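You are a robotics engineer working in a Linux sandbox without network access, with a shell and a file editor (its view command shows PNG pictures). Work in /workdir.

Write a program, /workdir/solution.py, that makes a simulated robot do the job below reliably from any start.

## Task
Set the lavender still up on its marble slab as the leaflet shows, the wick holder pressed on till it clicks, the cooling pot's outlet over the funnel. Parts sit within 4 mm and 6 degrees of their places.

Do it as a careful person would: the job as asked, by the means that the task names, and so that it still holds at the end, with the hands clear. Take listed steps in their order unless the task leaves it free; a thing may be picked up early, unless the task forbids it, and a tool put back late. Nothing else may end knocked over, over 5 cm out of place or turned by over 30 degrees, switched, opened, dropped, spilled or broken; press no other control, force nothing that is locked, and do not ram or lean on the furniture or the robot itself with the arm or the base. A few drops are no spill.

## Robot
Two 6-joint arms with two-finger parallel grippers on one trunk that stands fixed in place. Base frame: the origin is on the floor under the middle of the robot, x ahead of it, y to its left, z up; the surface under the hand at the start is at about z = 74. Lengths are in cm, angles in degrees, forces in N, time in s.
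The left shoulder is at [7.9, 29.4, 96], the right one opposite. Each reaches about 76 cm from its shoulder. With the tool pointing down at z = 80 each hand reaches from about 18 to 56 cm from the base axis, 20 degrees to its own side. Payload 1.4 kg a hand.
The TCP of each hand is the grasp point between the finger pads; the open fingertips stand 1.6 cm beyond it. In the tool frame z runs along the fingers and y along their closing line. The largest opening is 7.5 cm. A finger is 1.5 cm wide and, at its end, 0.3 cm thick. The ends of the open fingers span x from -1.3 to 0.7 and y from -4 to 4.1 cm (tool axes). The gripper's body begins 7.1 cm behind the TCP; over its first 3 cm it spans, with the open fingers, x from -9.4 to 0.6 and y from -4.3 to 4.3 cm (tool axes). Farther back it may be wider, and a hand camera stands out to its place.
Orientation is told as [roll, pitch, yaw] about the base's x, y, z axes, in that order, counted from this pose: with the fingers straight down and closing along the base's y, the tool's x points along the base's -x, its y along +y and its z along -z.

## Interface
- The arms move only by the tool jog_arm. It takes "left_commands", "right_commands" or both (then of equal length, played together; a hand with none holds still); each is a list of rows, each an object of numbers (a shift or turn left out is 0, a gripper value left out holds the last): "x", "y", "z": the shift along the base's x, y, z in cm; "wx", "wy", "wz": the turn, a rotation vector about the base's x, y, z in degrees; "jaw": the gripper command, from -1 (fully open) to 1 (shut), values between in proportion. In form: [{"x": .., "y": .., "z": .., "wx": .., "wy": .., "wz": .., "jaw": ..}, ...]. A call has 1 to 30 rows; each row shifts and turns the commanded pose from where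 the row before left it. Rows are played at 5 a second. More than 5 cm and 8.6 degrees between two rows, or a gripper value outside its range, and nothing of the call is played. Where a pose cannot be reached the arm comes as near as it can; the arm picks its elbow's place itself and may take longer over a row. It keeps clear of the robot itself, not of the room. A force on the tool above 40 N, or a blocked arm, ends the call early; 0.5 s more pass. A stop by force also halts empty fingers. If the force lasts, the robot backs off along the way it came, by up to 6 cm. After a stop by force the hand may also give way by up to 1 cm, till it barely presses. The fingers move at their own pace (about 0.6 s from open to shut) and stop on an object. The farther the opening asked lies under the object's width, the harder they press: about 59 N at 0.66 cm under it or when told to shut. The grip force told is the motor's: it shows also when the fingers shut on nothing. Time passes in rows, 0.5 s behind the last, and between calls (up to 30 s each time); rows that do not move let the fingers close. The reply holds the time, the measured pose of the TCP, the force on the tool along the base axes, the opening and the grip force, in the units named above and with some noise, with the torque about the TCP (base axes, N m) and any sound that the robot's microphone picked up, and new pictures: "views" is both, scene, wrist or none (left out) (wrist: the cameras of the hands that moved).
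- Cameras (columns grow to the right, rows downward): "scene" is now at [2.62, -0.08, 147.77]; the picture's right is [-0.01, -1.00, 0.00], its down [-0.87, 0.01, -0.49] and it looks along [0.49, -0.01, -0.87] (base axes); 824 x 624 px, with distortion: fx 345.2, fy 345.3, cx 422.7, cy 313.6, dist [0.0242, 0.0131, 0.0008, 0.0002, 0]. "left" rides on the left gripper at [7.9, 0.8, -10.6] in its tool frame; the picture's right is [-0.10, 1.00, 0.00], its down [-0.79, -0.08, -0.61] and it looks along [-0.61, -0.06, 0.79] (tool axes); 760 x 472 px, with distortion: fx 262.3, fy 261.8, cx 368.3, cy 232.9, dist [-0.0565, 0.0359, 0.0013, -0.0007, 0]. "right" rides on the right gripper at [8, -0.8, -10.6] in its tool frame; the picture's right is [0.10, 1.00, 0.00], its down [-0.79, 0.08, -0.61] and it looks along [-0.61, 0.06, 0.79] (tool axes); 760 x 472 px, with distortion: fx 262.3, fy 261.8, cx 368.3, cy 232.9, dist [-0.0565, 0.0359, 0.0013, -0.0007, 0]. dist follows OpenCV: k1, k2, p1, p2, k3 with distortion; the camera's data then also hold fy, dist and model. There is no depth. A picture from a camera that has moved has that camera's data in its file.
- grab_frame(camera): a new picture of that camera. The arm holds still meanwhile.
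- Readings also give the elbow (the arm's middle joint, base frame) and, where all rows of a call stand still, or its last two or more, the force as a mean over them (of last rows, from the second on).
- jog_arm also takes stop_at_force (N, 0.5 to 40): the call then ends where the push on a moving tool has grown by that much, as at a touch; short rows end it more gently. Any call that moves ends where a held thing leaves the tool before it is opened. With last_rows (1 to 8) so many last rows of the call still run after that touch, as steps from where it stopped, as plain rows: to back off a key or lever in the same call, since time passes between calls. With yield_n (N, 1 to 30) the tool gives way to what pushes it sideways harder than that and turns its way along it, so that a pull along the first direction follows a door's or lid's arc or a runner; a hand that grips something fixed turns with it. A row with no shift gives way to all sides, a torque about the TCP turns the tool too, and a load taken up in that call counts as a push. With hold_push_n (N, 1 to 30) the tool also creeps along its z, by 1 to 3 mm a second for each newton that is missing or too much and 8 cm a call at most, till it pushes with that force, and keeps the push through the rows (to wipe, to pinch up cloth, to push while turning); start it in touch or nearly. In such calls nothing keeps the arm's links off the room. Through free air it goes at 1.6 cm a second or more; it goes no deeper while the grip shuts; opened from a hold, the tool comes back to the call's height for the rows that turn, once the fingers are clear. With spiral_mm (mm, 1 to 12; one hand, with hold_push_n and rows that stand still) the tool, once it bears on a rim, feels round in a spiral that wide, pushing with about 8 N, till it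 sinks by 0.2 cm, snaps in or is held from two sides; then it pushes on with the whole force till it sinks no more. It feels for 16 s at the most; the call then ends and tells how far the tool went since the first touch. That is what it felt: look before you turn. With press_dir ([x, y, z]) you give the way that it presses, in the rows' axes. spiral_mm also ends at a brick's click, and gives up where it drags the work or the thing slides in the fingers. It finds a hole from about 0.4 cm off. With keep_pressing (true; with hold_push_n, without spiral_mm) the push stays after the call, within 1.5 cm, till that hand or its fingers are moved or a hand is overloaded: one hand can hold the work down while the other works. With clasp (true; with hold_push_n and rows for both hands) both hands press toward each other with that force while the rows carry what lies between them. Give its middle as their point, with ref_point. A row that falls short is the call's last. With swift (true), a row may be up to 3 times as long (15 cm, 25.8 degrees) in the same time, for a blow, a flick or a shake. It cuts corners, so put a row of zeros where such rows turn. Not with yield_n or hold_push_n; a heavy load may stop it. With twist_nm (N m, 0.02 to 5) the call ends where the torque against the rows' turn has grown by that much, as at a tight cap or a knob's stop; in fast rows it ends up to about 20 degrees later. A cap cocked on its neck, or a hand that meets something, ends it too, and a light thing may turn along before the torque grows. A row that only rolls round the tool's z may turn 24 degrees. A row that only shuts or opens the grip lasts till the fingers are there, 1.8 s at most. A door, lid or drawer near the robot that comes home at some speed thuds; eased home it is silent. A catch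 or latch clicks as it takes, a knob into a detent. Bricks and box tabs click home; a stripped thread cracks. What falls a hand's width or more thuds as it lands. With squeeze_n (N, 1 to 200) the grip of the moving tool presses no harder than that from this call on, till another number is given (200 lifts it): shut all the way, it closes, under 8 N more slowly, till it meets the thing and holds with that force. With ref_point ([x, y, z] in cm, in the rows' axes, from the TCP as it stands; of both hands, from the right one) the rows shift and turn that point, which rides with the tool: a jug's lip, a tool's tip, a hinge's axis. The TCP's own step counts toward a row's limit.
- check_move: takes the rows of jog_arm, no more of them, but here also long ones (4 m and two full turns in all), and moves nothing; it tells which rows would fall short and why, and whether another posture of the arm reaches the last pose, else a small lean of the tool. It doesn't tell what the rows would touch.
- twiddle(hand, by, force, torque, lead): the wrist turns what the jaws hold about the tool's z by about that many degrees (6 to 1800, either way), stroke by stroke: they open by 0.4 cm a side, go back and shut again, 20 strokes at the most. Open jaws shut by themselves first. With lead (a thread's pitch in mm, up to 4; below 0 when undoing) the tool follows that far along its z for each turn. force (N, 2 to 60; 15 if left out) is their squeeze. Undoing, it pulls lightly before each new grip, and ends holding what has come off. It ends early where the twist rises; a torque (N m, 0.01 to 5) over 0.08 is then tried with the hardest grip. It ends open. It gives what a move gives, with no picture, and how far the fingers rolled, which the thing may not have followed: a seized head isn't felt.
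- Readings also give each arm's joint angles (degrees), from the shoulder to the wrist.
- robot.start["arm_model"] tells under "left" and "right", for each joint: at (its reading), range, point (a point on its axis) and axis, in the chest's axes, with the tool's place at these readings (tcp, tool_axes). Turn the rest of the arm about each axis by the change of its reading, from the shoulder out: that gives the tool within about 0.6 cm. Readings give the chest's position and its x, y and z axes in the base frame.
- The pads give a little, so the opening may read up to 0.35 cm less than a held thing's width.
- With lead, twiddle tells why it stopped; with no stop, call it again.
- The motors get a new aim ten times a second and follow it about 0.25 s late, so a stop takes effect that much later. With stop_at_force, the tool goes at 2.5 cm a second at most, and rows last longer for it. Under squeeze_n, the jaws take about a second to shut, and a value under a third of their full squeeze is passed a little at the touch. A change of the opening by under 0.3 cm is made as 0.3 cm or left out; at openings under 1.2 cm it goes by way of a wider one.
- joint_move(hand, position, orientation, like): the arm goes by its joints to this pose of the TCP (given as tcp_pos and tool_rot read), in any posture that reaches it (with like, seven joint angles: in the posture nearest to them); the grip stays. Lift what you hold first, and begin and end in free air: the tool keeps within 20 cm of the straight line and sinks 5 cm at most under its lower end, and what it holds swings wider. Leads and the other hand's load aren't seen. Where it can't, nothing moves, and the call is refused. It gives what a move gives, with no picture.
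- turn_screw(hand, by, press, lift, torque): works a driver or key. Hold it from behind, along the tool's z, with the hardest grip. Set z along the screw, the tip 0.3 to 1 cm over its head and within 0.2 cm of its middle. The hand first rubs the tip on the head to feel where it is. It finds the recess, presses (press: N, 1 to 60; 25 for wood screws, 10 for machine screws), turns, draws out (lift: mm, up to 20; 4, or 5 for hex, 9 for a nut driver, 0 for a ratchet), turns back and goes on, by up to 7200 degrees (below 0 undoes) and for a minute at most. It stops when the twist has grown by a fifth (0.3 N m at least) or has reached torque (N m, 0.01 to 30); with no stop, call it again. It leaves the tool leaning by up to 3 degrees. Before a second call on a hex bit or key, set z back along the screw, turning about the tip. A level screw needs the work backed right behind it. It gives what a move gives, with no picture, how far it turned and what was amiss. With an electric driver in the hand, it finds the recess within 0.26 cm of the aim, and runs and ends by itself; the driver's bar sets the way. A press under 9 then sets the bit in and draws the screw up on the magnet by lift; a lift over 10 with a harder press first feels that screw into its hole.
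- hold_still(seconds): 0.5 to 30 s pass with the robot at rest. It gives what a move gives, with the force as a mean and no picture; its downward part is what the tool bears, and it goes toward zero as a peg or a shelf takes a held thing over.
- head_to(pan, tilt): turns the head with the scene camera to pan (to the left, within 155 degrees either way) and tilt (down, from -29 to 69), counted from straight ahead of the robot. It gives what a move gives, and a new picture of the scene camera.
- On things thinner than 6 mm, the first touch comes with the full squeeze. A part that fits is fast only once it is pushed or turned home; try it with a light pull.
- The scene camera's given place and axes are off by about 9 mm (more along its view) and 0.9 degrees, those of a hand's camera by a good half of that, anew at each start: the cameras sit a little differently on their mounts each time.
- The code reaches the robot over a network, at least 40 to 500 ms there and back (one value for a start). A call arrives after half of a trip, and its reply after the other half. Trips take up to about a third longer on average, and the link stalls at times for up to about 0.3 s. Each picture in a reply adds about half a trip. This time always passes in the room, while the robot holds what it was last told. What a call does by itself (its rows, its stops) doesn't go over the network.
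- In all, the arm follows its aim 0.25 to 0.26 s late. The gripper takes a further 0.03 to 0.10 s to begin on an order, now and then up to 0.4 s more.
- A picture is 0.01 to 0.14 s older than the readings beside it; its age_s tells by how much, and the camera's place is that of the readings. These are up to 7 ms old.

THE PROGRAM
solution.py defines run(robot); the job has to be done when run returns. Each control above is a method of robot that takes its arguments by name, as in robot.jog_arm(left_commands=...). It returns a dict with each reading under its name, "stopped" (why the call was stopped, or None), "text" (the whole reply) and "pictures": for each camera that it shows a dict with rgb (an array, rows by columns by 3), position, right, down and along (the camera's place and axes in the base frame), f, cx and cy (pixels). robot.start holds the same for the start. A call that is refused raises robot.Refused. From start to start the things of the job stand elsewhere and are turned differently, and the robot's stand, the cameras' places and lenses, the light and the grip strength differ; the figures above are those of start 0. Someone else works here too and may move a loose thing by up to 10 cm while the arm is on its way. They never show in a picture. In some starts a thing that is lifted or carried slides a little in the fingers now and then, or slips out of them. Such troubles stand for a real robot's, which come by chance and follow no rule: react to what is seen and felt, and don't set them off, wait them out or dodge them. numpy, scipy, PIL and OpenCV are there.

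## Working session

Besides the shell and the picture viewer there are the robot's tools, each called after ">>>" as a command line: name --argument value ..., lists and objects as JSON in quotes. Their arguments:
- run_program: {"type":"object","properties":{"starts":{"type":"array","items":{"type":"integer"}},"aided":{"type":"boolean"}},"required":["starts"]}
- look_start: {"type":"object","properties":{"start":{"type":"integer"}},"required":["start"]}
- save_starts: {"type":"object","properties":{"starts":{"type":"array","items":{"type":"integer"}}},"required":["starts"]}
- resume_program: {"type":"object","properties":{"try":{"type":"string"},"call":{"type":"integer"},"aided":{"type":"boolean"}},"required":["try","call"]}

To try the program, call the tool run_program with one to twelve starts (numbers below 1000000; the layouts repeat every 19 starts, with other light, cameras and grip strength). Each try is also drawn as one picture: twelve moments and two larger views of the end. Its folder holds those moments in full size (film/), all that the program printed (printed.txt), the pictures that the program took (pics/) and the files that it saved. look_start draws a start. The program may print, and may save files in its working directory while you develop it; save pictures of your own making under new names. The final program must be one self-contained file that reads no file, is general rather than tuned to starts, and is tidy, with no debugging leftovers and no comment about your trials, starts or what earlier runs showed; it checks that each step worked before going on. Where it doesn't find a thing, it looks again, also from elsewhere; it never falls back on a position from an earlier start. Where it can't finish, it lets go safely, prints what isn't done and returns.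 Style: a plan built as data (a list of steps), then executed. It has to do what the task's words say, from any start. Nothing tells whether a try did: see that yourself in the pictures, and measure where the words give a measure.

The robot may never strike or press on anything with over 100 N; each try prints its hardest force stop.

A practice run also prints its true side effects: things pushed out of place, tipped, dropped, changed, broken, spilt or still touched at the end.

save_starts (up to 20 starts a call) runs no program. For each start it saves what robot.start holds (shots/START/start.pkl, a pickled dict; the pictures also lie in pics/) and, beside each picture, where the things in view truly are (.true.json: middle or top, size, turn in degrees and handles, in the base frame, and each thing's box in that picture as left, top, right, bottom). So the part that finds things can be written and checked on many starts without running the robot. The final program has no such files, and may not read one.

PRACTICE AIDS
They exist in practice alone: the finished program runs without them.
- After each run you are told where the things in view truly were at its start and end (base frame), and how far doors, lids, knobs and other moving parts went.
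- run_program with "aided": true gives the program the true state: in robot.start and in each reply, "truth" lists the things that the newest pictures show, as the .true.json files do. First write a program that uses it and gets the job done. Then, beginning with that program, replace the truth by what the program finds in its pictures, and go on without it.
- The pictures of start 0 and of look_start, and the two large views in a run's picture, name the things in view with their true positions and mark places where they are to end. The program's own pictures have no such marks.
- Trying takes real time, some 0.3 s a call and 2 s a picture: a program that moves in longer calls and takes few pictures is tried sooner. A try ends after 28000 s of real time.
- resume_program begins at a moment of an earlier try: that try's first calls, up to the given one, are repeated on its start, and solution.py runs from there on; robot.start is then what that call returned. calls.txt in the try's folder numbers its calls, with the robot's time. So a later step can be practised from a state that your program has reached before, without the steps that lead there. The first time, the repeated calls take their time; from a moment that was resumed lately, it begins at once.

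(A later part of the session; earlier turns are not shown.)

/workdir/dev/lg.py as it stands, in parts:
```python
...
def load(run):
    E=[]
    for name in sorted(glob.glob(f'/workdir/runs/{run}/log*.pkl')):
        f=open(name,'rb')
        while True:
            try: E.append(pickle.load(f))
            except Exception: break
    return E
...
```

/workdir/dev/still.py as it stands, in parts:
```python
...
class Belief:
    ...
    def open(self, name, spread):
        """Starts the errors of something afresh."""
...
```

```bash
cd /workdir; python - <<'E'
import cv2,numpy as np,json
ims=[]
for n in (336,339,340,363,365,367,390,392,393):
    im=cv2.imread(f'runs/045_start2005/pics/{n}_right.png'); j=json.load(open(f'runs/045_start2005/pics/{n}_right.json'))
    print(n,{k:(np.round(v,2).tolist() if not isinstance(v,str) else v) for k,v in j.items() if k in('position','along','right','age_s')})
    c=cv2.resize(im[60:340,180:560],None,fx=1.4,fy=1.4,interpolation=cv2.INTER_CUBIC)[::-1,::-1].copy(); cv2.putText(c,str(n),(5,20),0,.7,(0,255,255),2); ims.append(c)
cv2.imwrite('pics/a.png',np.vstack([np.hstack(ims[i:i+3]) for i in (0,3,6)]))
E
cat dev/src/30_kit.py | sed -n 1,200p; cat dev/src/70_plan.py
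```

```text
336 {'position': [42.23, -32.01, 86.5], 'right': [0.25, 0.97, -0.08], 'along': [0.94, -0.26, -0.21], 'age_s': 0.11}
339 {'position': [62.98, -38.0, 80.7], 'right': [0.07, 0.99, -0.09], 'along': [0.99, -0.07, 0.09], 'age_s': 0.1}
340 {'position': [63.22, -37.95, 76.6], 'right': [0.07, 0.99, -0.09], 'along': [0.99, -0.06, 0.1], 'age_s': 0.12}
363 {'position': [50.54, -38.64, 94.77], 'right': [-0.04, 1.0, -0.08], 'along': [0.97, 0.03, -0.25], 'age_s': 0.1}
365 {'position': [63.4, -36.71, 80.59], 'right': [0.17, 0.98, -0.09], 'along': [0.98, -0.16, 0.11], 'age_s': 0.1}
367 {'position': [63.53, -36.22, 76.55], 'right': [0.16, 0.98, -0.09], 'along': [0.98, -0.15, 0.1], 'age_s': 0.1}
390 {'position': [50.44, -38.68, 94.58], 'right': [-0.04, 1.0, -0.07], 'along': [0.97, 0.02, -0.25], 'age_s': 0.11}
392 {'position': [63.96, -39.25, 81.43], 'right': [-0.01, 1.0, -0.09], 'along': [0.99, 0.02, 0.13], 'age_s': 0.1}
393 {'position': [62.16, -38.53, 76.32], 'right': [-0.02, 1.0, -0.08], 'along': [0.99, 0.03, 0.1], 'age_s': 0.11}


# ------------------------------------------------------------------------------------ the kit

AZIMUTHS = np.arange(0, 360, 5.0)
PITCHES = np.r_[-180:16:15, 25, 35, 42, 47, 50, 52, 54, 55, 56, 58, 59.5, 61, 65, 70, 75:180:15]


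@dataclass(frozen=True)
class Grip:
    """A grip across an upright band: its width, and how far down the fingertips reach.

    A pinch on a wall lies `beside` the part's axis by the wall's radius. The more `meagre` a grip is,
    the less of the band it catches with the pads' ends; it serves where no other can be reached.
    The fingers lean against the band's axis within the range of `pitches`, pass it by their `bite`
    at most, and open by some `play` more than the width. A band that is not upright has an
    `origin`: x and z in the part's frame, and the tilt of its axis.
    """
    width: float
    tips: float
    beside: float = 0.0
    squeeze: float = 60.0
    pitches: tuple = (-30, 75)
    meagre: int = 0
    bite: float = 2.0
    play: float = 2.0
    origin: tuple = (0, 0, 0)

    @property
    def opening(self):
        return min(self.width + self.play, WIDEST)

    @cached_property
    def tools(self):
        """Tool poses in the part's frame, a row for each pitch and a column for each azimuth."""
        axes = aim(*np.meshgrid(AZIMUTHS, PITCHES[PITCHES == PITCHES.clip(*self.pitches)]))
        pad = PAD + (0, 0, 0.35 * self.meagre)
        height = self.tips + np.maximum((axes[..., 2, :] @ (pad - FINGERTIP).T).max(-1), 1.7 - pad[2])
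        inward = unit(axes[..., 2] * LEVEL)
        excess = np.maximum((inward[..., None, :] @ axes @ (FINGERTIP - pad).T).max(-1) - self.bite, 0)
        band = pose((self.origin[0], 0, self.origin[1]), about((0, 1, 0), self.origin[2]))
        return band @ pose(height[..., None] * UP - excess * inward + axes @ ((0, self.beside, 0) - pad), axes)

    def anyhow(self):
        """The forms of this grip that serve for a part that does not stand."""
        if self.beside:
            return [replace(self, pitches=(-50, 50))]
        around = replace(self, pitches=(-180, 180), play=1.4)
        return [around] * (not self.meagre) + [replace(around, meagre=1, bite=0.45)]


def wall_grips(width, tips, radius):
    return [Grip(width, tips, side * radius, pitches=(-30, 50)) for side in (1, -1)]


KIT = {
    "slab": Part("white", [
        Block("white", (-15.49, -6.78, 0), (15.49, 6.78, 1.33), crease=0.6),
        ring("brass", 2.42, 3.58, 1.33, 2, x=-9.3, crease=0.6, clarity=2),
        ring("brass", 3.0, 3.21, 1.33, 2, x=4.21, crease=0.6, clarity=2),
        ring("brass", 2.32, 2.5, 1.33, 2, x=11.44, crease=0.6, clarity=2),
    ], period=360),
    "burner": Part("brass", [
        Lathe("brass", [(0, 0), (2.03, 0), (2.2, 0.18), (2.2, 2.07, 1), (1.76, 2.4), (0.6, 2.4, 0.5),
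                        (0.6, 3.08), (0.48, 3.2, 0.4), (0, 3.2)]),
    ], [Grip(4.4, 1.0), Grip(4.4, 1.3, meagre=1)], weight=0.7),
    "wick holder": Part("grey", [
        Lathe("steel", [(0, 0), (1.05, 0), (1.05, 1.3), (0, 1.3)]),
        ring("grey", 0, 1.05, 1.28, 1.3, clarity=0),
        Lathe("white", [(0, 1.3), (0.33, 1.3, 0.3), (0.33, 1.9), (0, 1.9)]),
    ], [Grip(2.1, 0.2), Grip(2.1, 0.55, meagre=1)], weight=0.1),
    "trivet": Part("black", [
        *(ring("black", 3.85, 4.25, low, low + 0.97, crease=0.15) for low in (0, 4.83)),
        *(Block("black", (3.88, -0.68, 0.97), (4.17, 0.68, 4.83), standing((0, 0, 0), yaw), crease=0)
          for yaw in (45, 135, 225, 315)),
    ], wall_grips(0.5, 4.1, 4.03), weight=1.5, period=90),
    "boiler": Part("copper", [
        Lathe("copper", [(0, 0), (3.6, 0), (3.6, 0.72, 0), (4.45, 0.72, 0), (4.94, 1.98), (4.94, 3.13),
                         (4.21, 4.59), (2.9, 5.58, 1), (2.9, 7.4), (2.65, 7.4, 1), (2.56, 7.1),
                         (2.56, 0.7, 0), (0, 0.7)]),
    ], [Grip(5.85, 5.8)], weight=2.3, lies=(115,)),
    "column": Part("copper", [
        Lathe("copper", [(1.87, 0, 0), (2.31, 0), (2.31, 1.2, 0), (2.88, 1.2), (2.88, 5.72), (2.64, 5.72, 1),
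                         (2.56, 5.4), (2.56, 1.45, 0), (1.87, 1.45, 0), (1.87, 0, 0)]),
    ], [Grip(5.8, 3.4)], weight=0.7),
    "sieve": Part("purple", [
        Lathe("steel", [(0, 0), (2.4, 0), (2.4, 2.8), (0.3, 2.8, 0), (0.3, 4.6, 0), (0.65, 4.6), (0.65, 6), (0, 6)]),
        ring("purple", 0.4, 2.1, 2.8, 2.9, clarity=0),
    ], [Grip(1.3, 4.4)], weight=0.4),
    "dome": Part("copper", [
        Lathe("copper", [(0, 0), (2.3, 0), (2.3, 1, 0), (2.88, 1, 0), (3.39, 1.84), (3.39, 2.79),
                         (2.53, 3.91), (1.14, 4.98, 1), (1.14, 6.6), (0.83, 6.6, 0.3), (0.69, 6.4, 1),
                         (0.69, 5, 0), (0, 5)]),
    ], [Grip(2.32, 5.1)], weight=1.0, lies=(121,)),
    "flask": Part("blue", [
        Lathe("blue", [(0, 0), (1.9, 0), (2.1, 0.24), (2.1, 2.37, 0.7), (0.91, 3.46, 0.3), (0.93, 5), (0.7, 5, 0.5),
                       (0.59, 4.83), (0.59, 3, 0), (0, 3)]),
    ], [Grip(2.0, 3.55, squeeze=22)], weight=0.5, gloss=3),
    "funnel": Part("white", [
        Lathe("white", [(0, 0), (0.4, 0), (0.54, 0.22), (0.54, 0.9), (1.8, 2.1, 1), (1.8, 2.92),
                        (1.48, 2.92), (1.48, 2.13, 0.5), (0.15, 1.1), (0, 1.1)]),
    ], [Grip(3.6, 1.4, squeeze=22), Grip(3.6, 2.0, squeeze=22, meagre=1)], weight=0.1, lies=(56, 90)),
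    "pedestal": Part("walnut", [
        Lathe("walnut", [(0, 0), (2.66, 0), (2.79, 0.18), (2.79, 0.93, 0.7), (1.57, 2.16, 0.3), (1.57, 4.39),
                         (2.79, 5.59, 1), (2.79, 7), (2.23, 7, 0.3), (2.07, 6.8, 0.7), (2.07, 6.41, 0.5), (0, 6.41)]),
    ], [Grip(5.6, 5.1)], weight=0.95),
    "pot": Part("copper", [
        Lathe("copper", [(0, 0), (1.9, 0), (1.9, 0.6, 0), (3.42, 0.6), (3.42, 7.2), (3.53, 7.53), (3.2, 7.53, 1),
                         (3.13, 7.2), (3.13, 0.9, 0), (0, 0.9)]),
        *tube("brass", [(3.3, 1.96), (6.9, 1.74), (7.2, 1.45), (7.2, 1)], 0.28, clarity=2.5),
    ], wall_grips(0.45, 5.4, 3.27), spare_grips=[Grip(6.84, 4.2)], weight=1.3, period=360, mark=(0, 0, 3.8),
        tip=(6, 0, 2.2), lies=(89,), spin=64),
    "coil": Part("copper", [
        Lathe("brass", [(0, 0), (3, 0), (3, 0.28, 0.5), (0, 0.28)]),
        ring("copper", 1.6, 2.45, 0.28, 6.2, clarity=0),
        rod("brass", (0, 0, 6.2), (0, 0, 8.42), 0.48),
        Lathe("brass", [(0, 8.42), (1.14, 8.42), (1.14, 10.5), (0.83, 10.5, 0.3), (0.69, 10.3, 1),
                        (0.69, 9, 0), (0, 9)]),
    ], [Grip(2.3, 8.35)], spare_grips=[Grip(0.96, 6.5)], weight=1.1, lies=(96,)),
    "pipe": Part("copper", [
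        Lathe("brass", [(0, 4.7), (0.45, 4.7), (0.57, 4.9), (0.57, 5.88, 0), (1.03, 5.88, 0.3), (1.03, 6.26),
                        (0.77, 6.26, 0), (0.77, 9.48), (0.48, 9.48, 0.5), (0.48, 8.2, 0), (0, 8.2)]),
        Lathe("brass", [(0, 0), (0.45, 0), (0.57, 0.2), (0.57, 1.18, 0), (1.03, 1.18, 0.3), (1.03, 1.7), (0, 1.7)],
              pose((13.52, 0, 0))),
        *tube("copper", [(0.3, 7.16), (4.54, 7.87), (10.32, 6.19), (13.08, 4.68), (13.54, 3.8), (13.52, 1.7)], 0.55),
    ], [Grip(1.6, 6.7), Grip(1.6, 7.95)], spare_grips=[Grip(1.1, -0.9, origin=(7.4, 7.04, 106))], weight=1.0,
        period=360, feet=[(0, 0, 4.7), (13.52, 0, 0)], tip=(14.2, 0, 3), lies=(98,), spin=86, mark=(6.75, 0, 7.2)),
    "thermometer": Part("white", [
        Lathe("steel", [(0, 0), (0.16, 0), (0.27, 0.2), (0.27, 1.2, 0), (1.49, 1.2), (1.48, 2.3), (0, 2.3)]),
        ring("white", 0, 1.4, 2.29, 2.31, clarity=0),
    ], [Grip(3.05, 0.7, squeeze=22), *(Grip(3.05, tips, squeeze=22, meagre=1) for tips in (1.45, 1.8)),
        Grip(3.05, 1.45, squeeze=22, meagre=2, bite=0.6)], weight=0.25, lies=(42, 90)),
    "pipe rest": Part("wood", [
        Block("wood", (-2.25, -7.02, 0), (15.78, 2.0, 1.76), crease=0.5),
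        Lathe("wood", [(0, 1.76), (1.27, 1.76, 0), (1.27, 6.48), (0, 6.48)]),
    ], [Grip(2.54, 3.8)], period=360, mark=(6.75, -2.5, 1.76)),
    "leaflet": Part("white", [
        Block("white", (-21, 0, 0.1), (21, 0.3, 30.6), pose(axes=about((1, 0, 0), -29.0))),
        Block("card", (-17, 10, 0), (17, 19.3, 14), clarity=0),
    ], period=360, mark=(0, 3, 5)),
}


@dataclass(frozen=True)
class Step:
    """Puts a part on its seat, a point in the frame of what it stands on, `depth` deep in it.

    On its way down it has to come `over` things of that height. A part with a second foot
    has that `also` in another part. `turn` is its yaw against the slab, the pipe rest or, on
    the bare table, the robot. The play in a wide seat is used to keep the stack `plumb` over
    that point of the slab. A `snug` part binds in its seat as long as it is held; it is let go
    as soon as its foot is in, and slides home. On the bare table a part may also `lie`.
    """
    part: str
    onto: str
    seat: tuple
    depth: float
    over: float = 0.0
    clicks: bool = False
    also: str = ""
    turn: float = 0.0
    plumb: tuple = ()
    snug: bool = False
    lie: tuple = ()

    @property
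    def approach(self):
        """The height above the seat from which the part goes straight down."""
        return max(self.depth, self.over) + 2.0

    @property
    def entered(self):
        """The height above the seat under which the part is surely in, and may be let go."""
        if not self.onto:
            return 0.8
        return self.depth - 0.08 if self.snug else np.clip(0.45 * self.depth, 0.3, 0.6)


FIRE_RING, COOLER_RING, FLASK_RING = (-9.3, 0, 1.36), (4.21, 0, 1.36), (11.44, 0, 1.36)
PLAN = [
    Step("burner", "slab", FIRE_RING, 0.64),
    Step("wick holder", "burner", (0, 0, 2.4), 0.8, clicks=True),
    Step("trivet", "slab", FIRE_RING, 0.64, over=4.3),
    Step("boiler", "trivet", (0, 0, 5.06), 0.74, plumb=FIRE_RING),
    Step("column", "boiler", (0, 0, 6.17), 1.2, plumb=FIRE_RING),
    Step("sieve", "column", (0, 0, 1.48), 4.25),
    Step("dome", "column", (0, 0, 4.72), 1.0, over=2.8, plumb=FIRE_RING),
    Step("flask", "slab", FLASK_RING, 0.64),
    Step("funnel", "flask", (0, 0, 3.82), 1.18, snug=True),
    Step("pedestal", "slab", COOLER_RING, 0.64),
    Step("pot", "pedestal", (0, 0, 6.41), 0.6, plumb=COOLER_RING),
    Step("coil", "pot", (0, 0, 0.92), 6.6, plumb=COOLER_RING),
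    Step("pipe", "dome", (0, 0, 0.7), 1.2, also="coil"),
    Step("thermometer", "pipe", (0, 0, 8.33), 1.15),
]
PIPE_AT_REST = Step("pipe", "pipe rest", (0, 0, 0.6), 1.2)
PIPE_TURNS = (0, 20, -40, 40, -60, 60, -90, 90, 120, -120)


# ----------------------------------------------------------------------------------- planning

FAR = 4.0
TRAVEL_GAP = 2.6
PACE = np.array([0.2, 0.2, 0.16, 0.13, 0.13, 0.13])
TRUNK = Part("black", [Block("black", (-12, -46, 70), (17.3, 46, 87)), Block("black", (-6, -7, 87), (7, 7, 155)),
                       *(rod("black", (6, 30 * side, 87), (6, 30 * side, 100), 8.5) for side in SIDES.values())])
PARKED = {hand: LINKAGES[hand].solve(pose((25, 48 * side, 100), aim(40.0 * side, 0.0))) for hand, side in SIDES.items()}
OTHER = {"left": "right", "right": "left"}


class Room:
    """What one arm has to keep clear of, with the opening and the load that it has."""

    def __init__(self, scene, hand, things, opening, load=np.zeros((0, 3)), other_posture=None):
        self.linkage, self.things, self.opening, self.load = LINKAGES[hand], things, opening, load
        self.bias, self.shift = scene.bias(hand, scene.postures[hand][0]), scene.errors[hand][BASE]
        self.tried = [apply(tool, 10 * np.eye(3)) for used, tool in scene.tried if used == hand]
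        other = LINKAGES[OTHER[hand]]
        centres, radii = other.spheres(PARKED[OTHER[hand]] if other_posture is None else other_posture, WIDEST)
        self.other_arm = [(centre, radius + 2) for centre, radius in zip(centres, radii) if radius > 3]

    def gaps(self, joints):
        """The spheres' centres at these readings, and how far each is from touching anything."""
        centres, radii = self.linkage.spheres(joints + self.bias, self.opening, self.load)
        centres += self.shift
        points, size = centres.reshape(-1, 3), np.tile(radii, len(joints))
        gap = np.minimum(points[:, 2] - TABLE - size, FAR)
        for part, frame in self.things:
            near = norm(points - apply(frame, part.middle)) < part.radius + size + FAR
            if near.any():
                gap[near] = np.minimum(gap[near], part.distance(local(frame, points[near])) - size[near])
        for centre, radius in self.other_arm:
            gap = np.minimum(gap, norm(points - centre) - radius - size)
        gap = gap.reshape(centres.shape[:2])
        count = len(radii) - self.linkage.limb_count
        hand = centres[:, :count]
        own = [TRUNK.distance(hand.reshape(-1, 3)).reshape(-1, count)]
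        own += [norm(hand - centres[:, k, None]) - radii[k] + 1 for k in range(count, count + 8)]
        gap[:, :count] = np.minimum(gap[:, :count], np.min(own, axis=0) - radii[:count])
        return centres, gap

    def awkwardness(self, tools, lifts, care=1.0, axial=False):
        """How ill the arm is placed at tool poses and drawn back from them; infinite where it can't be there."""
        spare, slant = np.inf, 180 - lean(tools)
        for along_fingers in (False, True)[:1 + axial]:
            ways = pose(-self.shift) @ drawn_back(tools[..., None, :, :], np.array(lifts), along_fingers)
            joints = self.linkage.solve(ways) - self.bias
            spare = np.minimum(spare, joint_room(joints).min(-1))
        bend = joints[..., 2].min(-1) - JOINT_LOW[2]
        cost = 3 * np.exp(-abs(spare) / 9) + 4 * np.exp(-abs(bend) / 14) + 0.5 * (slant / 50) ** 2
        cost += sum(2.5 * np.exp(-norm(apply(tools, 10 * np.eye(3)) - marks).max(-1) / 3) for marks in self.tried)
        cost = np.where((spare > 2.5 * care) & (slant < 92), cost, np.inf)
        within = np.isfinite(cost)
        if within.any():
            gaps = self.gaps(joints[within].reshape(-1, 6))[1].reshape(within.sum(), len(lifts), -1).min(1)
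            fingers, rest = np.split(gaps, [2 * len(self.linkage.finger)], axis=1)
            rest = rest.min(1)
            blocked = (fingers.min(1) < 0.08 * care) | (rest < 0.4 * care)
            cramped = 0.1 * np.exp(-abs(fingers) / 0.4).sum(1) + 5 * sum(np.exp(-abs(rest) / cm) for cm in (1.1, 0.3))
            cost[within] += np.where(blocked, np.inf, cramped)
        return cost

    def route(self, start, goal, random):
        """Waypoints from one posture to another by a lazily checked road map, and a safe speed."""
        ends = np.array([start, goal])
        end_centres, end_gaps = self.gaps(ends)

        def clear(postures):
            centres, gap = self.gaps(postures)
            away = norm(centres[:, None] - end_centres)
            return (gap >= np.minimum((end_gaps - 0.25 + 0.1 * margin * away).min(1), margin)).all(1)

        def passable(a, b):
            return clear(np.linspace(a, b, int(abs(b - a) @ PACE * 2) + 3)[1:-1]).all()

        margin = TRAVEL_GAP
        if passable(start, goal):
            return ends, 1.0
        lifts = self.linkage.solve(raised(self.linkage.tool(ends)[:, None], np.array([3, 6, 10, 15, 21, 28])))
        for count, spread, margin in ((50, 0.6, TRAVEL_GAP), (160, 1.0, 1.9), (300, 1.5, 1.2)):
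            strays = start + random.uniform(-0.1, 1.1, (count, 1)) * (goal - start)
            strays += spread * random.normal((0, -12, -5, 8, 0, 0), (14, 18, 20, 22, 14, 20), (count, 6))
            nodes = np.vstack([lifts.reshape(-1, 6), strays])
            nodes = nodes[joint_room(nodes) > 2]
            nodes = np.vstack([ends, nodes[clear(nodes)]])
            cost, checked = norm((nodes[:, None] - nodes) * PACE) + 1.0, set()
            cost[0, 1] = cost[1, 0] = np.inf
            for _ in range(120):
                length, before = dijkstra(cost, indices=0, return_predecessors=True)
                if np.isinf(length[1]):
                    break
                path = [1]
                while path[0] != 0:
                    path.insert(0, before[path[0]])
                for a, b in zip(path, path[1:]):
                    if (a, b) not in checked and not passable(nodes[a], nodes[b]):
                        cost[a, b] = cost[b, a] = np.inf
                        break
                    checked.add((a, b))
                else:
                    return nodes[path], margin / TRAVEL_GAP
        raise Trouble("no free way for the arm")
```

View /workdir/pics/a.png

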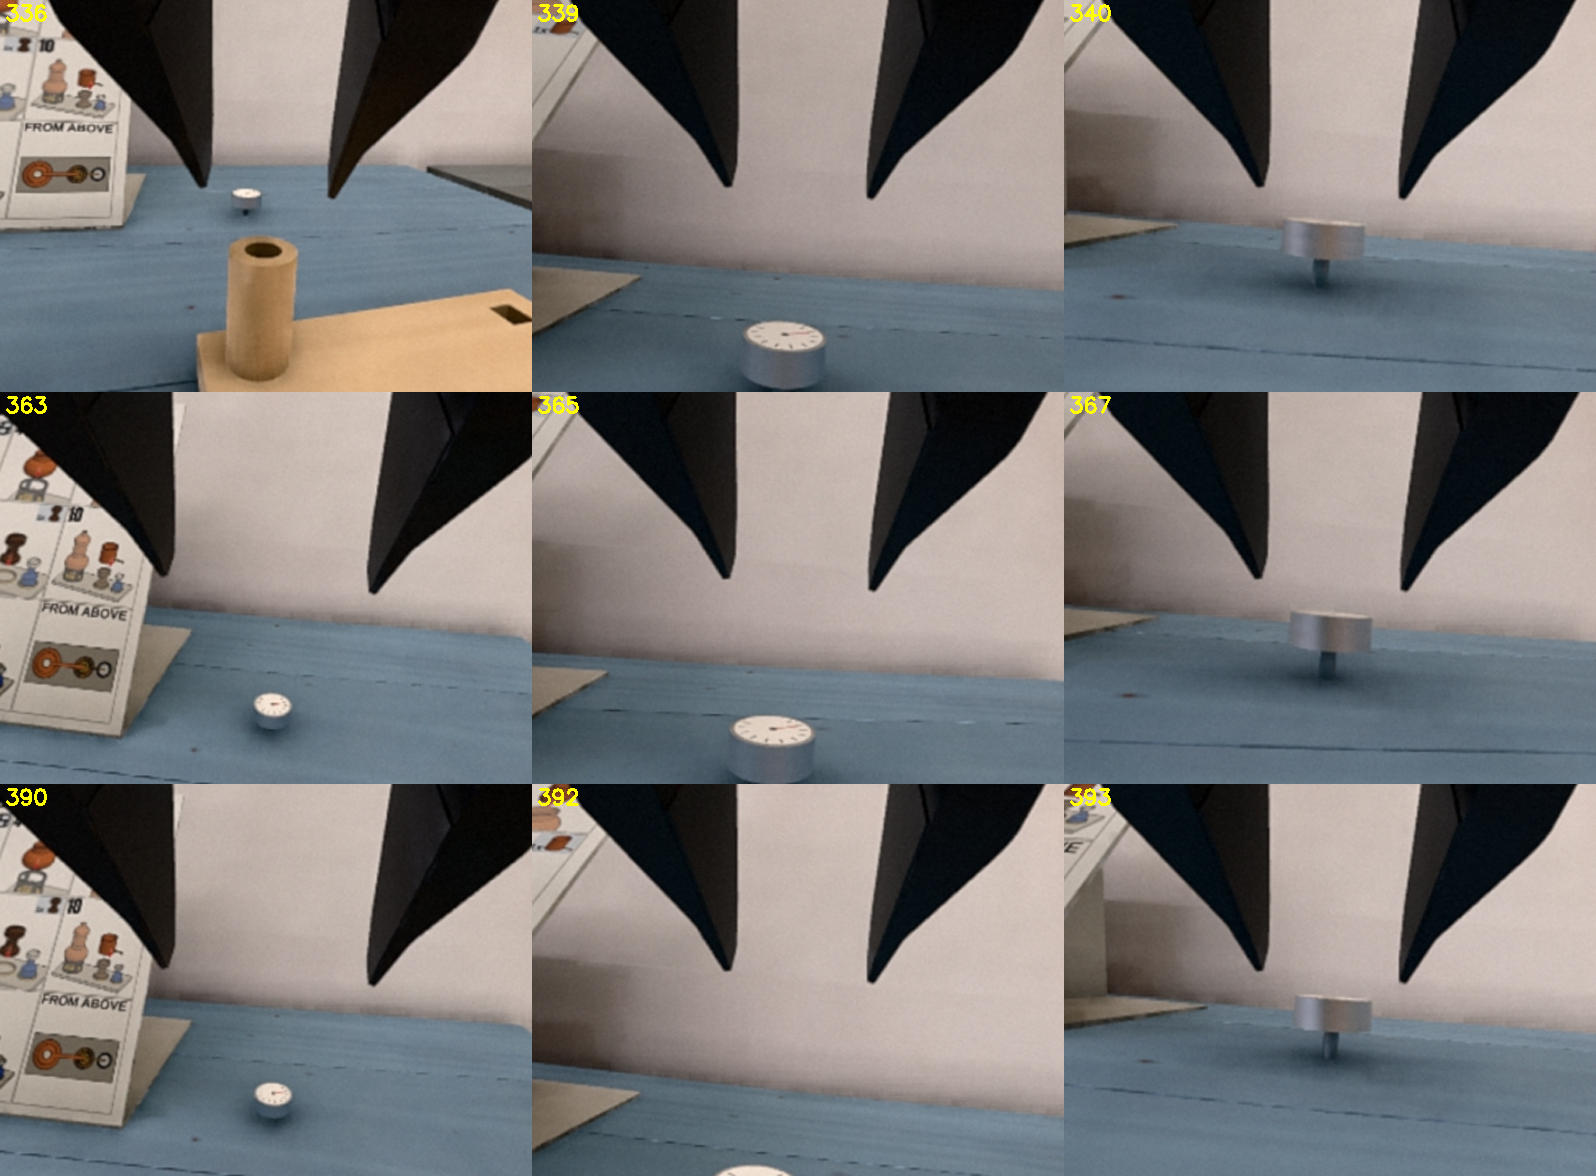

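```bash
cd /workdir; ls -t dev/*.py | head -50 | tr '\n' ' '; echo; grep -l "main=" dev/*.py; cat dev/lg.py; ls runs | tail -40 | tr '\n' ' '; cat dev/src/50_belief.py dev/src/55_scene.py
```

```text
dev/chk045.py dev/wrapper_solution.py dev/still.py dev/fake.py dev/wk.py dev/st.py dev/logger.py dev/a13.py dev/sr2.py dev/lf.py dev/hs.py dev/a12.py dev/a11.py dev/a10.py dev/e2.py dev/a9.py dev/a8.py dev/a7.py dev/exp10.py dev/e1.py dev/a6.py dev/e5.py dev/a5.py dev/e4.py dev/a4.py dev/a3.py dev/a2.py dev/e3.py dev/a1.py dev/lg.py dev/exp9.py dev/rec.py dev/yw4.py dev/yw3.py dev/yw2.py dev/yw.py dev/hr3.py dev/hr2.py dev/hr.py dev/ff2.py dev/ff.py dev/p8.py dev/exp8.py dev/exp7.py dev/run_cap.py dev/sh6.py dev/sh5.py dev/sr.py dev/sh4.py dev/sh3.py 
dev/exp10.py
dev/logger.py
dev/still.py
from kitfit import *
import glob
def load(run):
    E=[]
    for name in sorted(glob.glob(f'/workdir/runs/{run}/log*.pkl')):
        f=open(name,'rb')
        while True:
            try: E.append(pickle.load(f))
            except Exception: break
    return E
def pic(e):
    p=dict(e[4]); p['rgb']=cv2.imdecode(p['rgb'],1); return p
def centre(n,F):
    k=KIT[n]; c={'pot':(1.93,0,3.75),'pipe':(6.75,0,4.75),'pipe rest':(6.75,-2.5,3.24),'slab':(0,0,1)}.get(n,(0,0,k.height/2)); return apply(F,np.array(c,float))[0]
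def world_yaw(E):
    """yaw of the belief's frame against the true one, from the parts at the first pick"""
    T={}
    for e in E:
        if e[0]=='see':
            T={**e[9],**T}; F=e[8]
            if e[2]=='wick holder': break
    N=[n for n in T if n in F and n not in('leaflet','burner','wick holder')]
    if len(N)<3: return np.eye(3)
    A=np.array([centre(n,F[n])[:2]@[1,1j] for n in N]); B=np.array([np.array(T[n]['centre'][:2])@[1,1j] for n in N])
    for _ in range(2):
        r=np.vdot(A-A.mean(),B-B.mean()); r/=abs(r); k=abs((A-A.mean())*r-B+B.mean())<1.5; A,B=(A[k],B[k]) if k.sum()>2 else (A,B)
    return about(UP,np.degrees(np.angle(r)))
def show(E,lo=0,hi=9999,calls=True):
    W=world_yaw(E)
    for e in E:
        if not lo<=e[1]<=hi: continue
        if e[0]=='call' and calls:
            _,n,step,name,k,r,T,rt,_,stack=e; h=k.get('hand') or ('left' if 'left_commands' in k else 'right'); rows=k.get(h+'_commands',[])
            extra=[l for l in r['text'].split('\n') if not re.match(r'(time|left_|right_|chest|head pan|picture|left joints|right joints|stops so far)',l)]
            print(f'{n} t{r["time"]:.0f} r{rt:.0f} {stack.split("/",1)[-1]} {len(rows)}r',{a:b for a,b in k.items() if a in('hold_push_n','squeeze_n')} or '',np.array(r[h+'_tcp_pos']),'F',np.round(r[h+'_ft_force']),'w',r[h+'_gripper_width'],' '.join(extra)[:300])
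        if e[0]=='see':
            _,n,step,cam,p,before,doubts,Q,F,T,stack=e; o=f'   see{n} '+' '.join(f'{a[:3]}{q*100:.0f}'+(f'/{s:.0f}' if s>6 else '') for a,(q,s,sh) in Q.items() if sh>.3 or a==step)
            st=next((s for s in PLAN if s.part==step),None)
            if st and step in T and step in F:
                ref=st.onto if st.onto in T and 'place' in stack else 'slab'
                if ref in T:
                    tr=np.array(T[step]['centre'])-T[ref]['centre']; es=W@(centre(step,F[step])-centre(ref,F[ref])); o+=f' | true-{ref[:3]} {tr} err {es-tr} tilt {T[step].get("tilt")}/{lean(F[step]):.1f}'
            print(o)
        if e[0]=='follow' and calls and e[3]['load']!=e[3]['load0']: print(f"   load {e[3]['load']:.2f}")
        if e[0]=='plan': t=e[3]; print(f'PLAN {e[2]} onto {t.step.onto} {t.hand} cost {t.cost:.1f} pitch {np.degrees(np.arccos(-t.tool[2,2])):.0f}')
        if e[0]=='print': print('PRINT',e[3])
if __name__=='__main__':
    show(load(sys.argv[1]),*[int(a) for a in sys.argv[2:]])
037_start7 038_start10 038_start12 038_start14 038_start2 038_start29 038_start5 038_start59 038_start7 039_start60 039_start61 039_start62 039_start63 039_start64 039_start65 039_start67 039_start77 039_start78 039_start86 044_start104 044_start105 044_start106 044_start107 044_start108 044_start109 044_start110 044_start111 044_start112 044_start113 044_start114 045_start2000 045_start2001 045_start2002 045_start2003 045_start2004 045_start2005 045_start2006 045_start2007 045_start2008 045_start2009 

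# ------------------------------------------------------------------------------------- belief

# An arm's errors: joint offsets, flex under its weight, backlash, base shift, and the slack that is left.
OFFSETS, FLEX, BACKLASH, BASE, SLACK = slice(0, 6), slice(6, 12), slice(12, 18), slice(18, 21), slice(21, 27)
SLACK_SPREAD = spreads(0.15, 0.3)
ARM_SPREAD = block_diag(np.diag(np.r_[[2.2] * 6, 0.01, 0.15, 0.15, 0.4, 0.4, 0.4, [0.12] * 6, 0.2, 0.2, 0.3] ** 2),
                        SLACK_SPREAD)


class Belief:
    """A Kalman filter over the errors of both arms and the poses of cameras and things.

    A camera or thing either stands in the room or rides with a hand; its pose and its errors
    are then kept in that hand's tool frame.
    """

    def __init__(self):
        self.covariance, self.slots = np.zeros((0, 0)), {}
        self.errors, self.postures, self.frames, self.carriers = {}, {}, {}, {}
        for hand in SIDES:
            self.errors[hand] = np.zeros(len(ARM_SPREAD))
            self.postures[hand] = STRAIGHT_AHEAD, np.zeros(6)
            self.open(hand, ARM_SPREAD)
            self.put(hand + " camera", MOUNTS[hand], spreads((0.35, 0.35, 0.45), 0.35), hand)

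    def open(self, name, spread):
        """Starts the errors of something afresh."""
        if name not in self.slots:
            self.slots[name] = slice(len(self.covariance), len(self.covariance) + len(spread))
            self.covariance = np.pad(self.covariance, (0, len(spread)))
        slot = self.slots[name]
        self.covariance[slot], self.covariance[:, slot] = 0, 0
        self.covariance[slot, slot] = spread

    def put(self, name, frame, spread, carrier=None):
        self.frames[name], self.carriers[name] = frame, carrier
        self.open(name, spread)

    def doubt(self, name, spread):
        self.covariance[self.slots[name], self.slots[name]] += spread

    def moved(self, hand, joints, sense):
        """Takes a new reading of an arm; its slack is forgotten as the posture changes."""
        kept = np.exp(-norm(joints - self.postures[hand][0]) / 25)
        self.postures[hand] = joints, sense
        slot = np.arange(len(self.covariance))[self.slots[hand]][SLACK]
        self.errors[hand][SLACK] *= kept
        self.covariance[slot] *= kept
        self.covariance[:, slot] *= kept
        self.covariance[np.ix_(slot, slot)] += (1 - kept ** 2) * SLACK_SPREAD

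    def bias(self, hand, joints):
        """By how much the joints truly stand off their readings."""
        errors = self.errors[hand]
        return errors[OFFSETS] + errors[FLEX] * LINKAGES[hand].weight_moments(joints)

    def tool(self, hand, joints):
        """The true pose of a tool at these readings."""
        errors, sense = self.errors[hand], self.postures[hand][1]
        tool = LINKAGES[hand].tool(joints + self.bias(hand, joints) + errors[BACKLASH] * sense)
        return nudged(tool, errors[SLACK] + np.r_[errors[BASE], 0, 0, 0])

    def posture(self, hand, tool):
        """The readings at which a tool truly has this pose; NaN where there are none."""
        linkage = LINKAGES[hand]
        joints = linkage.solve(tool) - self.bias(hand, self.postures[hand][0])
        for _ in range(3):
            if np.isfinite(joints).all():
                joints = joints + np.linalg.solve(linkage.jacobian(joints + self.bias(hand, joints), tool[:3, 3]),
                                                  motion_between(self.tool(hand, joints), tool))
        return joints

    def locate(self, name):
        """The pose of something in the room, and how it depends on the filter's errors."""
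        slopes = np.zeros((6, len(self.covariance)))
        if name in SIDES:
            (joints, sense), linkage = self.postures[name], LINKAGES[name]
            tool = self.tool(name, joints)
            turning = linkage.jacobian(joints + self.bias(name, joints), tool[:3, 3])
            slopes[:, self.slots[name]] = np.c_[turning, turning * linkage.weight_moments(joints), turning * sense,
                                                np.eye(6, 3), np.eye(6)]
            return tool, slopes
        base = np.eye(4)
        if self.carriers[name]:
            base, slopes = self.locate(self.carriers[name])
            slopes = carried(base[:3, :3] @ self.frames[name][:3, 3]) @ slopes
        slopes[:, self.slots[name]] = block_diag(base[:3, :3], base[:3, :3])
        return base @ self.frames[name], slopes

    def frame(self, name):
        return self.locate(name)[0]

    def against(self, name, other):
        """The pose of something, and how the errors move it as seen from something else."""
        (frame, slopes), (base, base_slopes) = self.locate(name), self.locate(other)
        return frame, slopes - carried(frame[:3, 3] - base[:3, 3]) @ base_slopes

    def hand_over(self, name, carrier):
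        """Lets a thing ride with a hand from now on, or stand in the room."""
        frame, slopes = self.against(name, carrier) if carrier else self.locate(name)
        back = np.linalg.inv(self.frame(carrier)) if carrier else np.eye(4)
        change = np.eye(len(self.covariance))
        change[self.slots[name]] = block_diag(back[:3, :3], back[:3, :3]) @ slopes
        self.covariance = change @ self.covariance @ change.T
        self.frames[name], self.carriers[name] = back @ frame, carrier

    def learn(self, slopes, information, vector):
        """Takes in evidence, in information form, about the quantities slopes @ errors."""
        shared = self.covariance @ slopes.T
        gain = shared @ np.linalg.inv(np.eye(len(slopes)) + information @ slopes @ shared)
        self.covariance -= gain @ information @ shared.T
        self.covariance = (self.covariance + self.covariance.T) / 2
        correction = gain @ vector
        for name, slot in self.slots.items():
            if name in SIDES:
                self.errors[name] += correction[slot]
            else:
                self.frames[name] = nudged(self.frames[name], correction[slot])

    def tie(self, name, other, frame, spread):
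        """Takes in that a thing has this pose and is fixed to another, within a spread."""
        now, slopes = self.against(name, other) if other else self.locate(name)
        information = np.linalg.inv(spread)
        self.learn(slopes, information, information @ motion_between(now, frame))


class Scene(Belief):
    """The belief, fed with pictures.

    It also keeps the scores of the yaws that are still `unsure`, and the hands and tool poses `tried` for gripping.
    """

    def __init__(self):
        super().__init__()
        self.openings = dict.fromkeys(SIDES, WIDEST)
        self.things, self.unsure, self.tried = [], {}, []

    @property
    def missing(self):
        return [name for name in KIT if name not in self.things]

    def placed(self, *left_out):
        """The known things with their poses, as obstacles or as what blocks a view."""
        return [(KIT[name], self.frame(name)) for name in self.things if name not in left_out]

    def arm_spheres(self, hand):
        joints = self.postures[hand][0]
        return LINKAGES[hand].spheres(joints + self.bias(hand, joints), self.openings[hand])

    def view(self, camera, picture):
        """A picture with its camera's likely pose, and with the robot's own body masked."""
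        view = View(picture)
        view.eye = self.frame(camera)
        for hand in SIDES:
            if camera == hand + " camera":
                view.mask_fingers(self.frame(hand), self.openings[hand])
            else:
                view.mask_spheres(*self.arm_spheres(hand))
        return view

    def take(self, found, name, camera):
        frame, slopes = self.against(name, camera)
        self.learn(slopes, *found.evidence(frame))

    def see_fingers(self, hand, picture):
        camera, view = hand + " camera", View(picture)
        view.eye = self.frame(camera)
        view.tones = np.minimum(view.tones, np.percentile(view.tones[380:470, 300:440], 60) + 0.14)
        tool, slopes = self.against(hand, camera)
        found = fit(view, Fingers, tool, slopes @ self.covariance @ slopes.T)
        if found and found.quality > 0.4:
            self.take(found, hand, camera)
        return found

    def add(self, name, frame, spread=None):
        """Notes a part that was found standing on the table or, given a spread, in any pose."""
        if spread is None:
            spread = spreads((1.5, 1.5, 0.033), (0.1, 0.1, 4 if KIT[name].period else 0.1))
        self.put(name, frame, spread)
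        self.things.append(name)
        if name in FINS:
            self.unsure[name] = 0.0

    def lose(self, name):
        """Forgets a thing that is no longer where it was."""
        self.carriers[name] = None
        self.unsure.pop(name, None)
        self.things = [other for other in self.things if other != name]

    def slip(self, name, sink, shift, swing, tilt, twist):
        """The spread of a held part that may sink, shift, swing about the closing line, tilt, and twist upright."""
        spread, up = spreads(shift, (tilt, swing, tilt)), self.frame(self.carriers[name])[2, :3]
        spread[:3, :3] += sink ** 2 * np.outer(up, up)
        spread[3:, 3:] += np.radians(twist) ** 2 * np.outer(up, up)
        lever = carried(self.frames[name][:3, 3] - PAD)
        return lever @ spread @ lever.T

    def gripped(self, name, hand, grip):
        """Notes that the fingers have closed on a part, which they may have turned to suit their pads."""
        self.hand_over(name, hand)
        tilt = 2.0 if grip.beside else 0.8
        self.doubt(name, self.slip(name, 0, (0.1, 0.2, 0.1), tilt, tilt, 6 * bool(KIT[name].period)))

    def seated(self, step, goal):
        """Notes that a part was let go in its seat, where it rights itself."""
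        self.hand_over(step.part, None)
        if step.lie:
            return self.doubt(step.part, ROUGHLY)
        off = abs(self.frame(step.part) - goal)[:3, 3]
        self.doubt(step.part, spreads(off + (0.1, 0.1, 0.15), (2, 2, 3 * bool(KIT[step.part].period))))
        yaw, play = heading((goal if step.also else self.frame(step.part))[:3, 0]), 0.15 if step.onto else 5
        spread = spreads((play, play, 0.05), (0.5, 0.5, 0.7 if step.also else 10))
        self.tie(step.part, step.onto, standing(goal[:3, 3], yaw), spread)

    def try_fit(self, view, camera, name, doubt=np.zeros((6, 6))):
        """Fits one thing to a view; `doubt` widens the spread of its pose for this fit."""
        view.eye = self.frame(camera)
        frame, slopes = self.against(name, camera)
        own = slopes[:, self.slots[name]]
        spread = slopes @ self.covariance @ slopes.T + own @ doubt @ own.T
        return fit(view, KIT[name], frame, spread, self.placed(name))

    def presence(self, name, found):
        """How plainly a thing shows where it was fitted, by its edges and its colours."""
        return found.quality + 0.4 * paint_score(found.outline.view, KIT[name], found.frame, 2, self.placed(name)).max()

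    def check_yaw(self, view, name):
        """Adds up what the views show of a nearly round part's yaw, and turns it to suit, till that is plain."""
        scores = self.unsure.pop(name) + fin_scores(view, name, self.frame(name), self.placed(name))
        best = scores.argmax()
        if abs(wrapped(2 * best, KIT[name].period)) > 10:
            self.frames[name] = self.frames[name] @ standing((0, 0, 0), 2.0 * best)
            spin = np.r_[0, 0, 0, np.radians(5) * self.frames[name][:3, 2]]
            self.doubt(name, np.outer(spin, spin))
            scores = np.roll(scores, -best)
        if scores.max() < max(scores[9:-8].max(), 0) + 0.7:
            self.unsure[name] = scores

    def see(self, view, camera, main=None, mishap=None):
        """Fits all things in a view, the plainest first and the `main` one last, and returns their fits.

        A mishap may have upset the main thing within that spread; this is believed only if it fits far better.
        """
        fits = {}
        sizes = {name: KIT[name].radius / norm(apply(self.frame(name), KIT[name].middle)[0] - view.eye[:3, 3])
                 for name in self.things if name != "leaflet" or camera == "head"}
        for name in sorted(sizes, key=lambda name: (name == main, -sizes[name])):
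            if sizes[name] * view.focal[0] < 7 and camera != "head":
                continue
            found = self.try_fit(view, camera, name)
            if found and name == main and mishap is not None:
                upset = self.try_fit(view, camera, name, mishap)
                if upset and upset.quality > max(found.quality + (0.08 if KIT[name].period else 0.15), 0.25):
                    self.doubt(name, mishap)
                    found = upset
            if found:
                fits[name] = found
                if found.quality > (0.22 if name == main else 0.3) and found.surprise < 30:
                    self.take(found, name, camera)
        view.eye = self.frame(camera)
        for name in fits.keys() & self.unsure.keys():
            if fits[name].quality > 0.25:
                self.check_yaw(view, name)
        return fits
```

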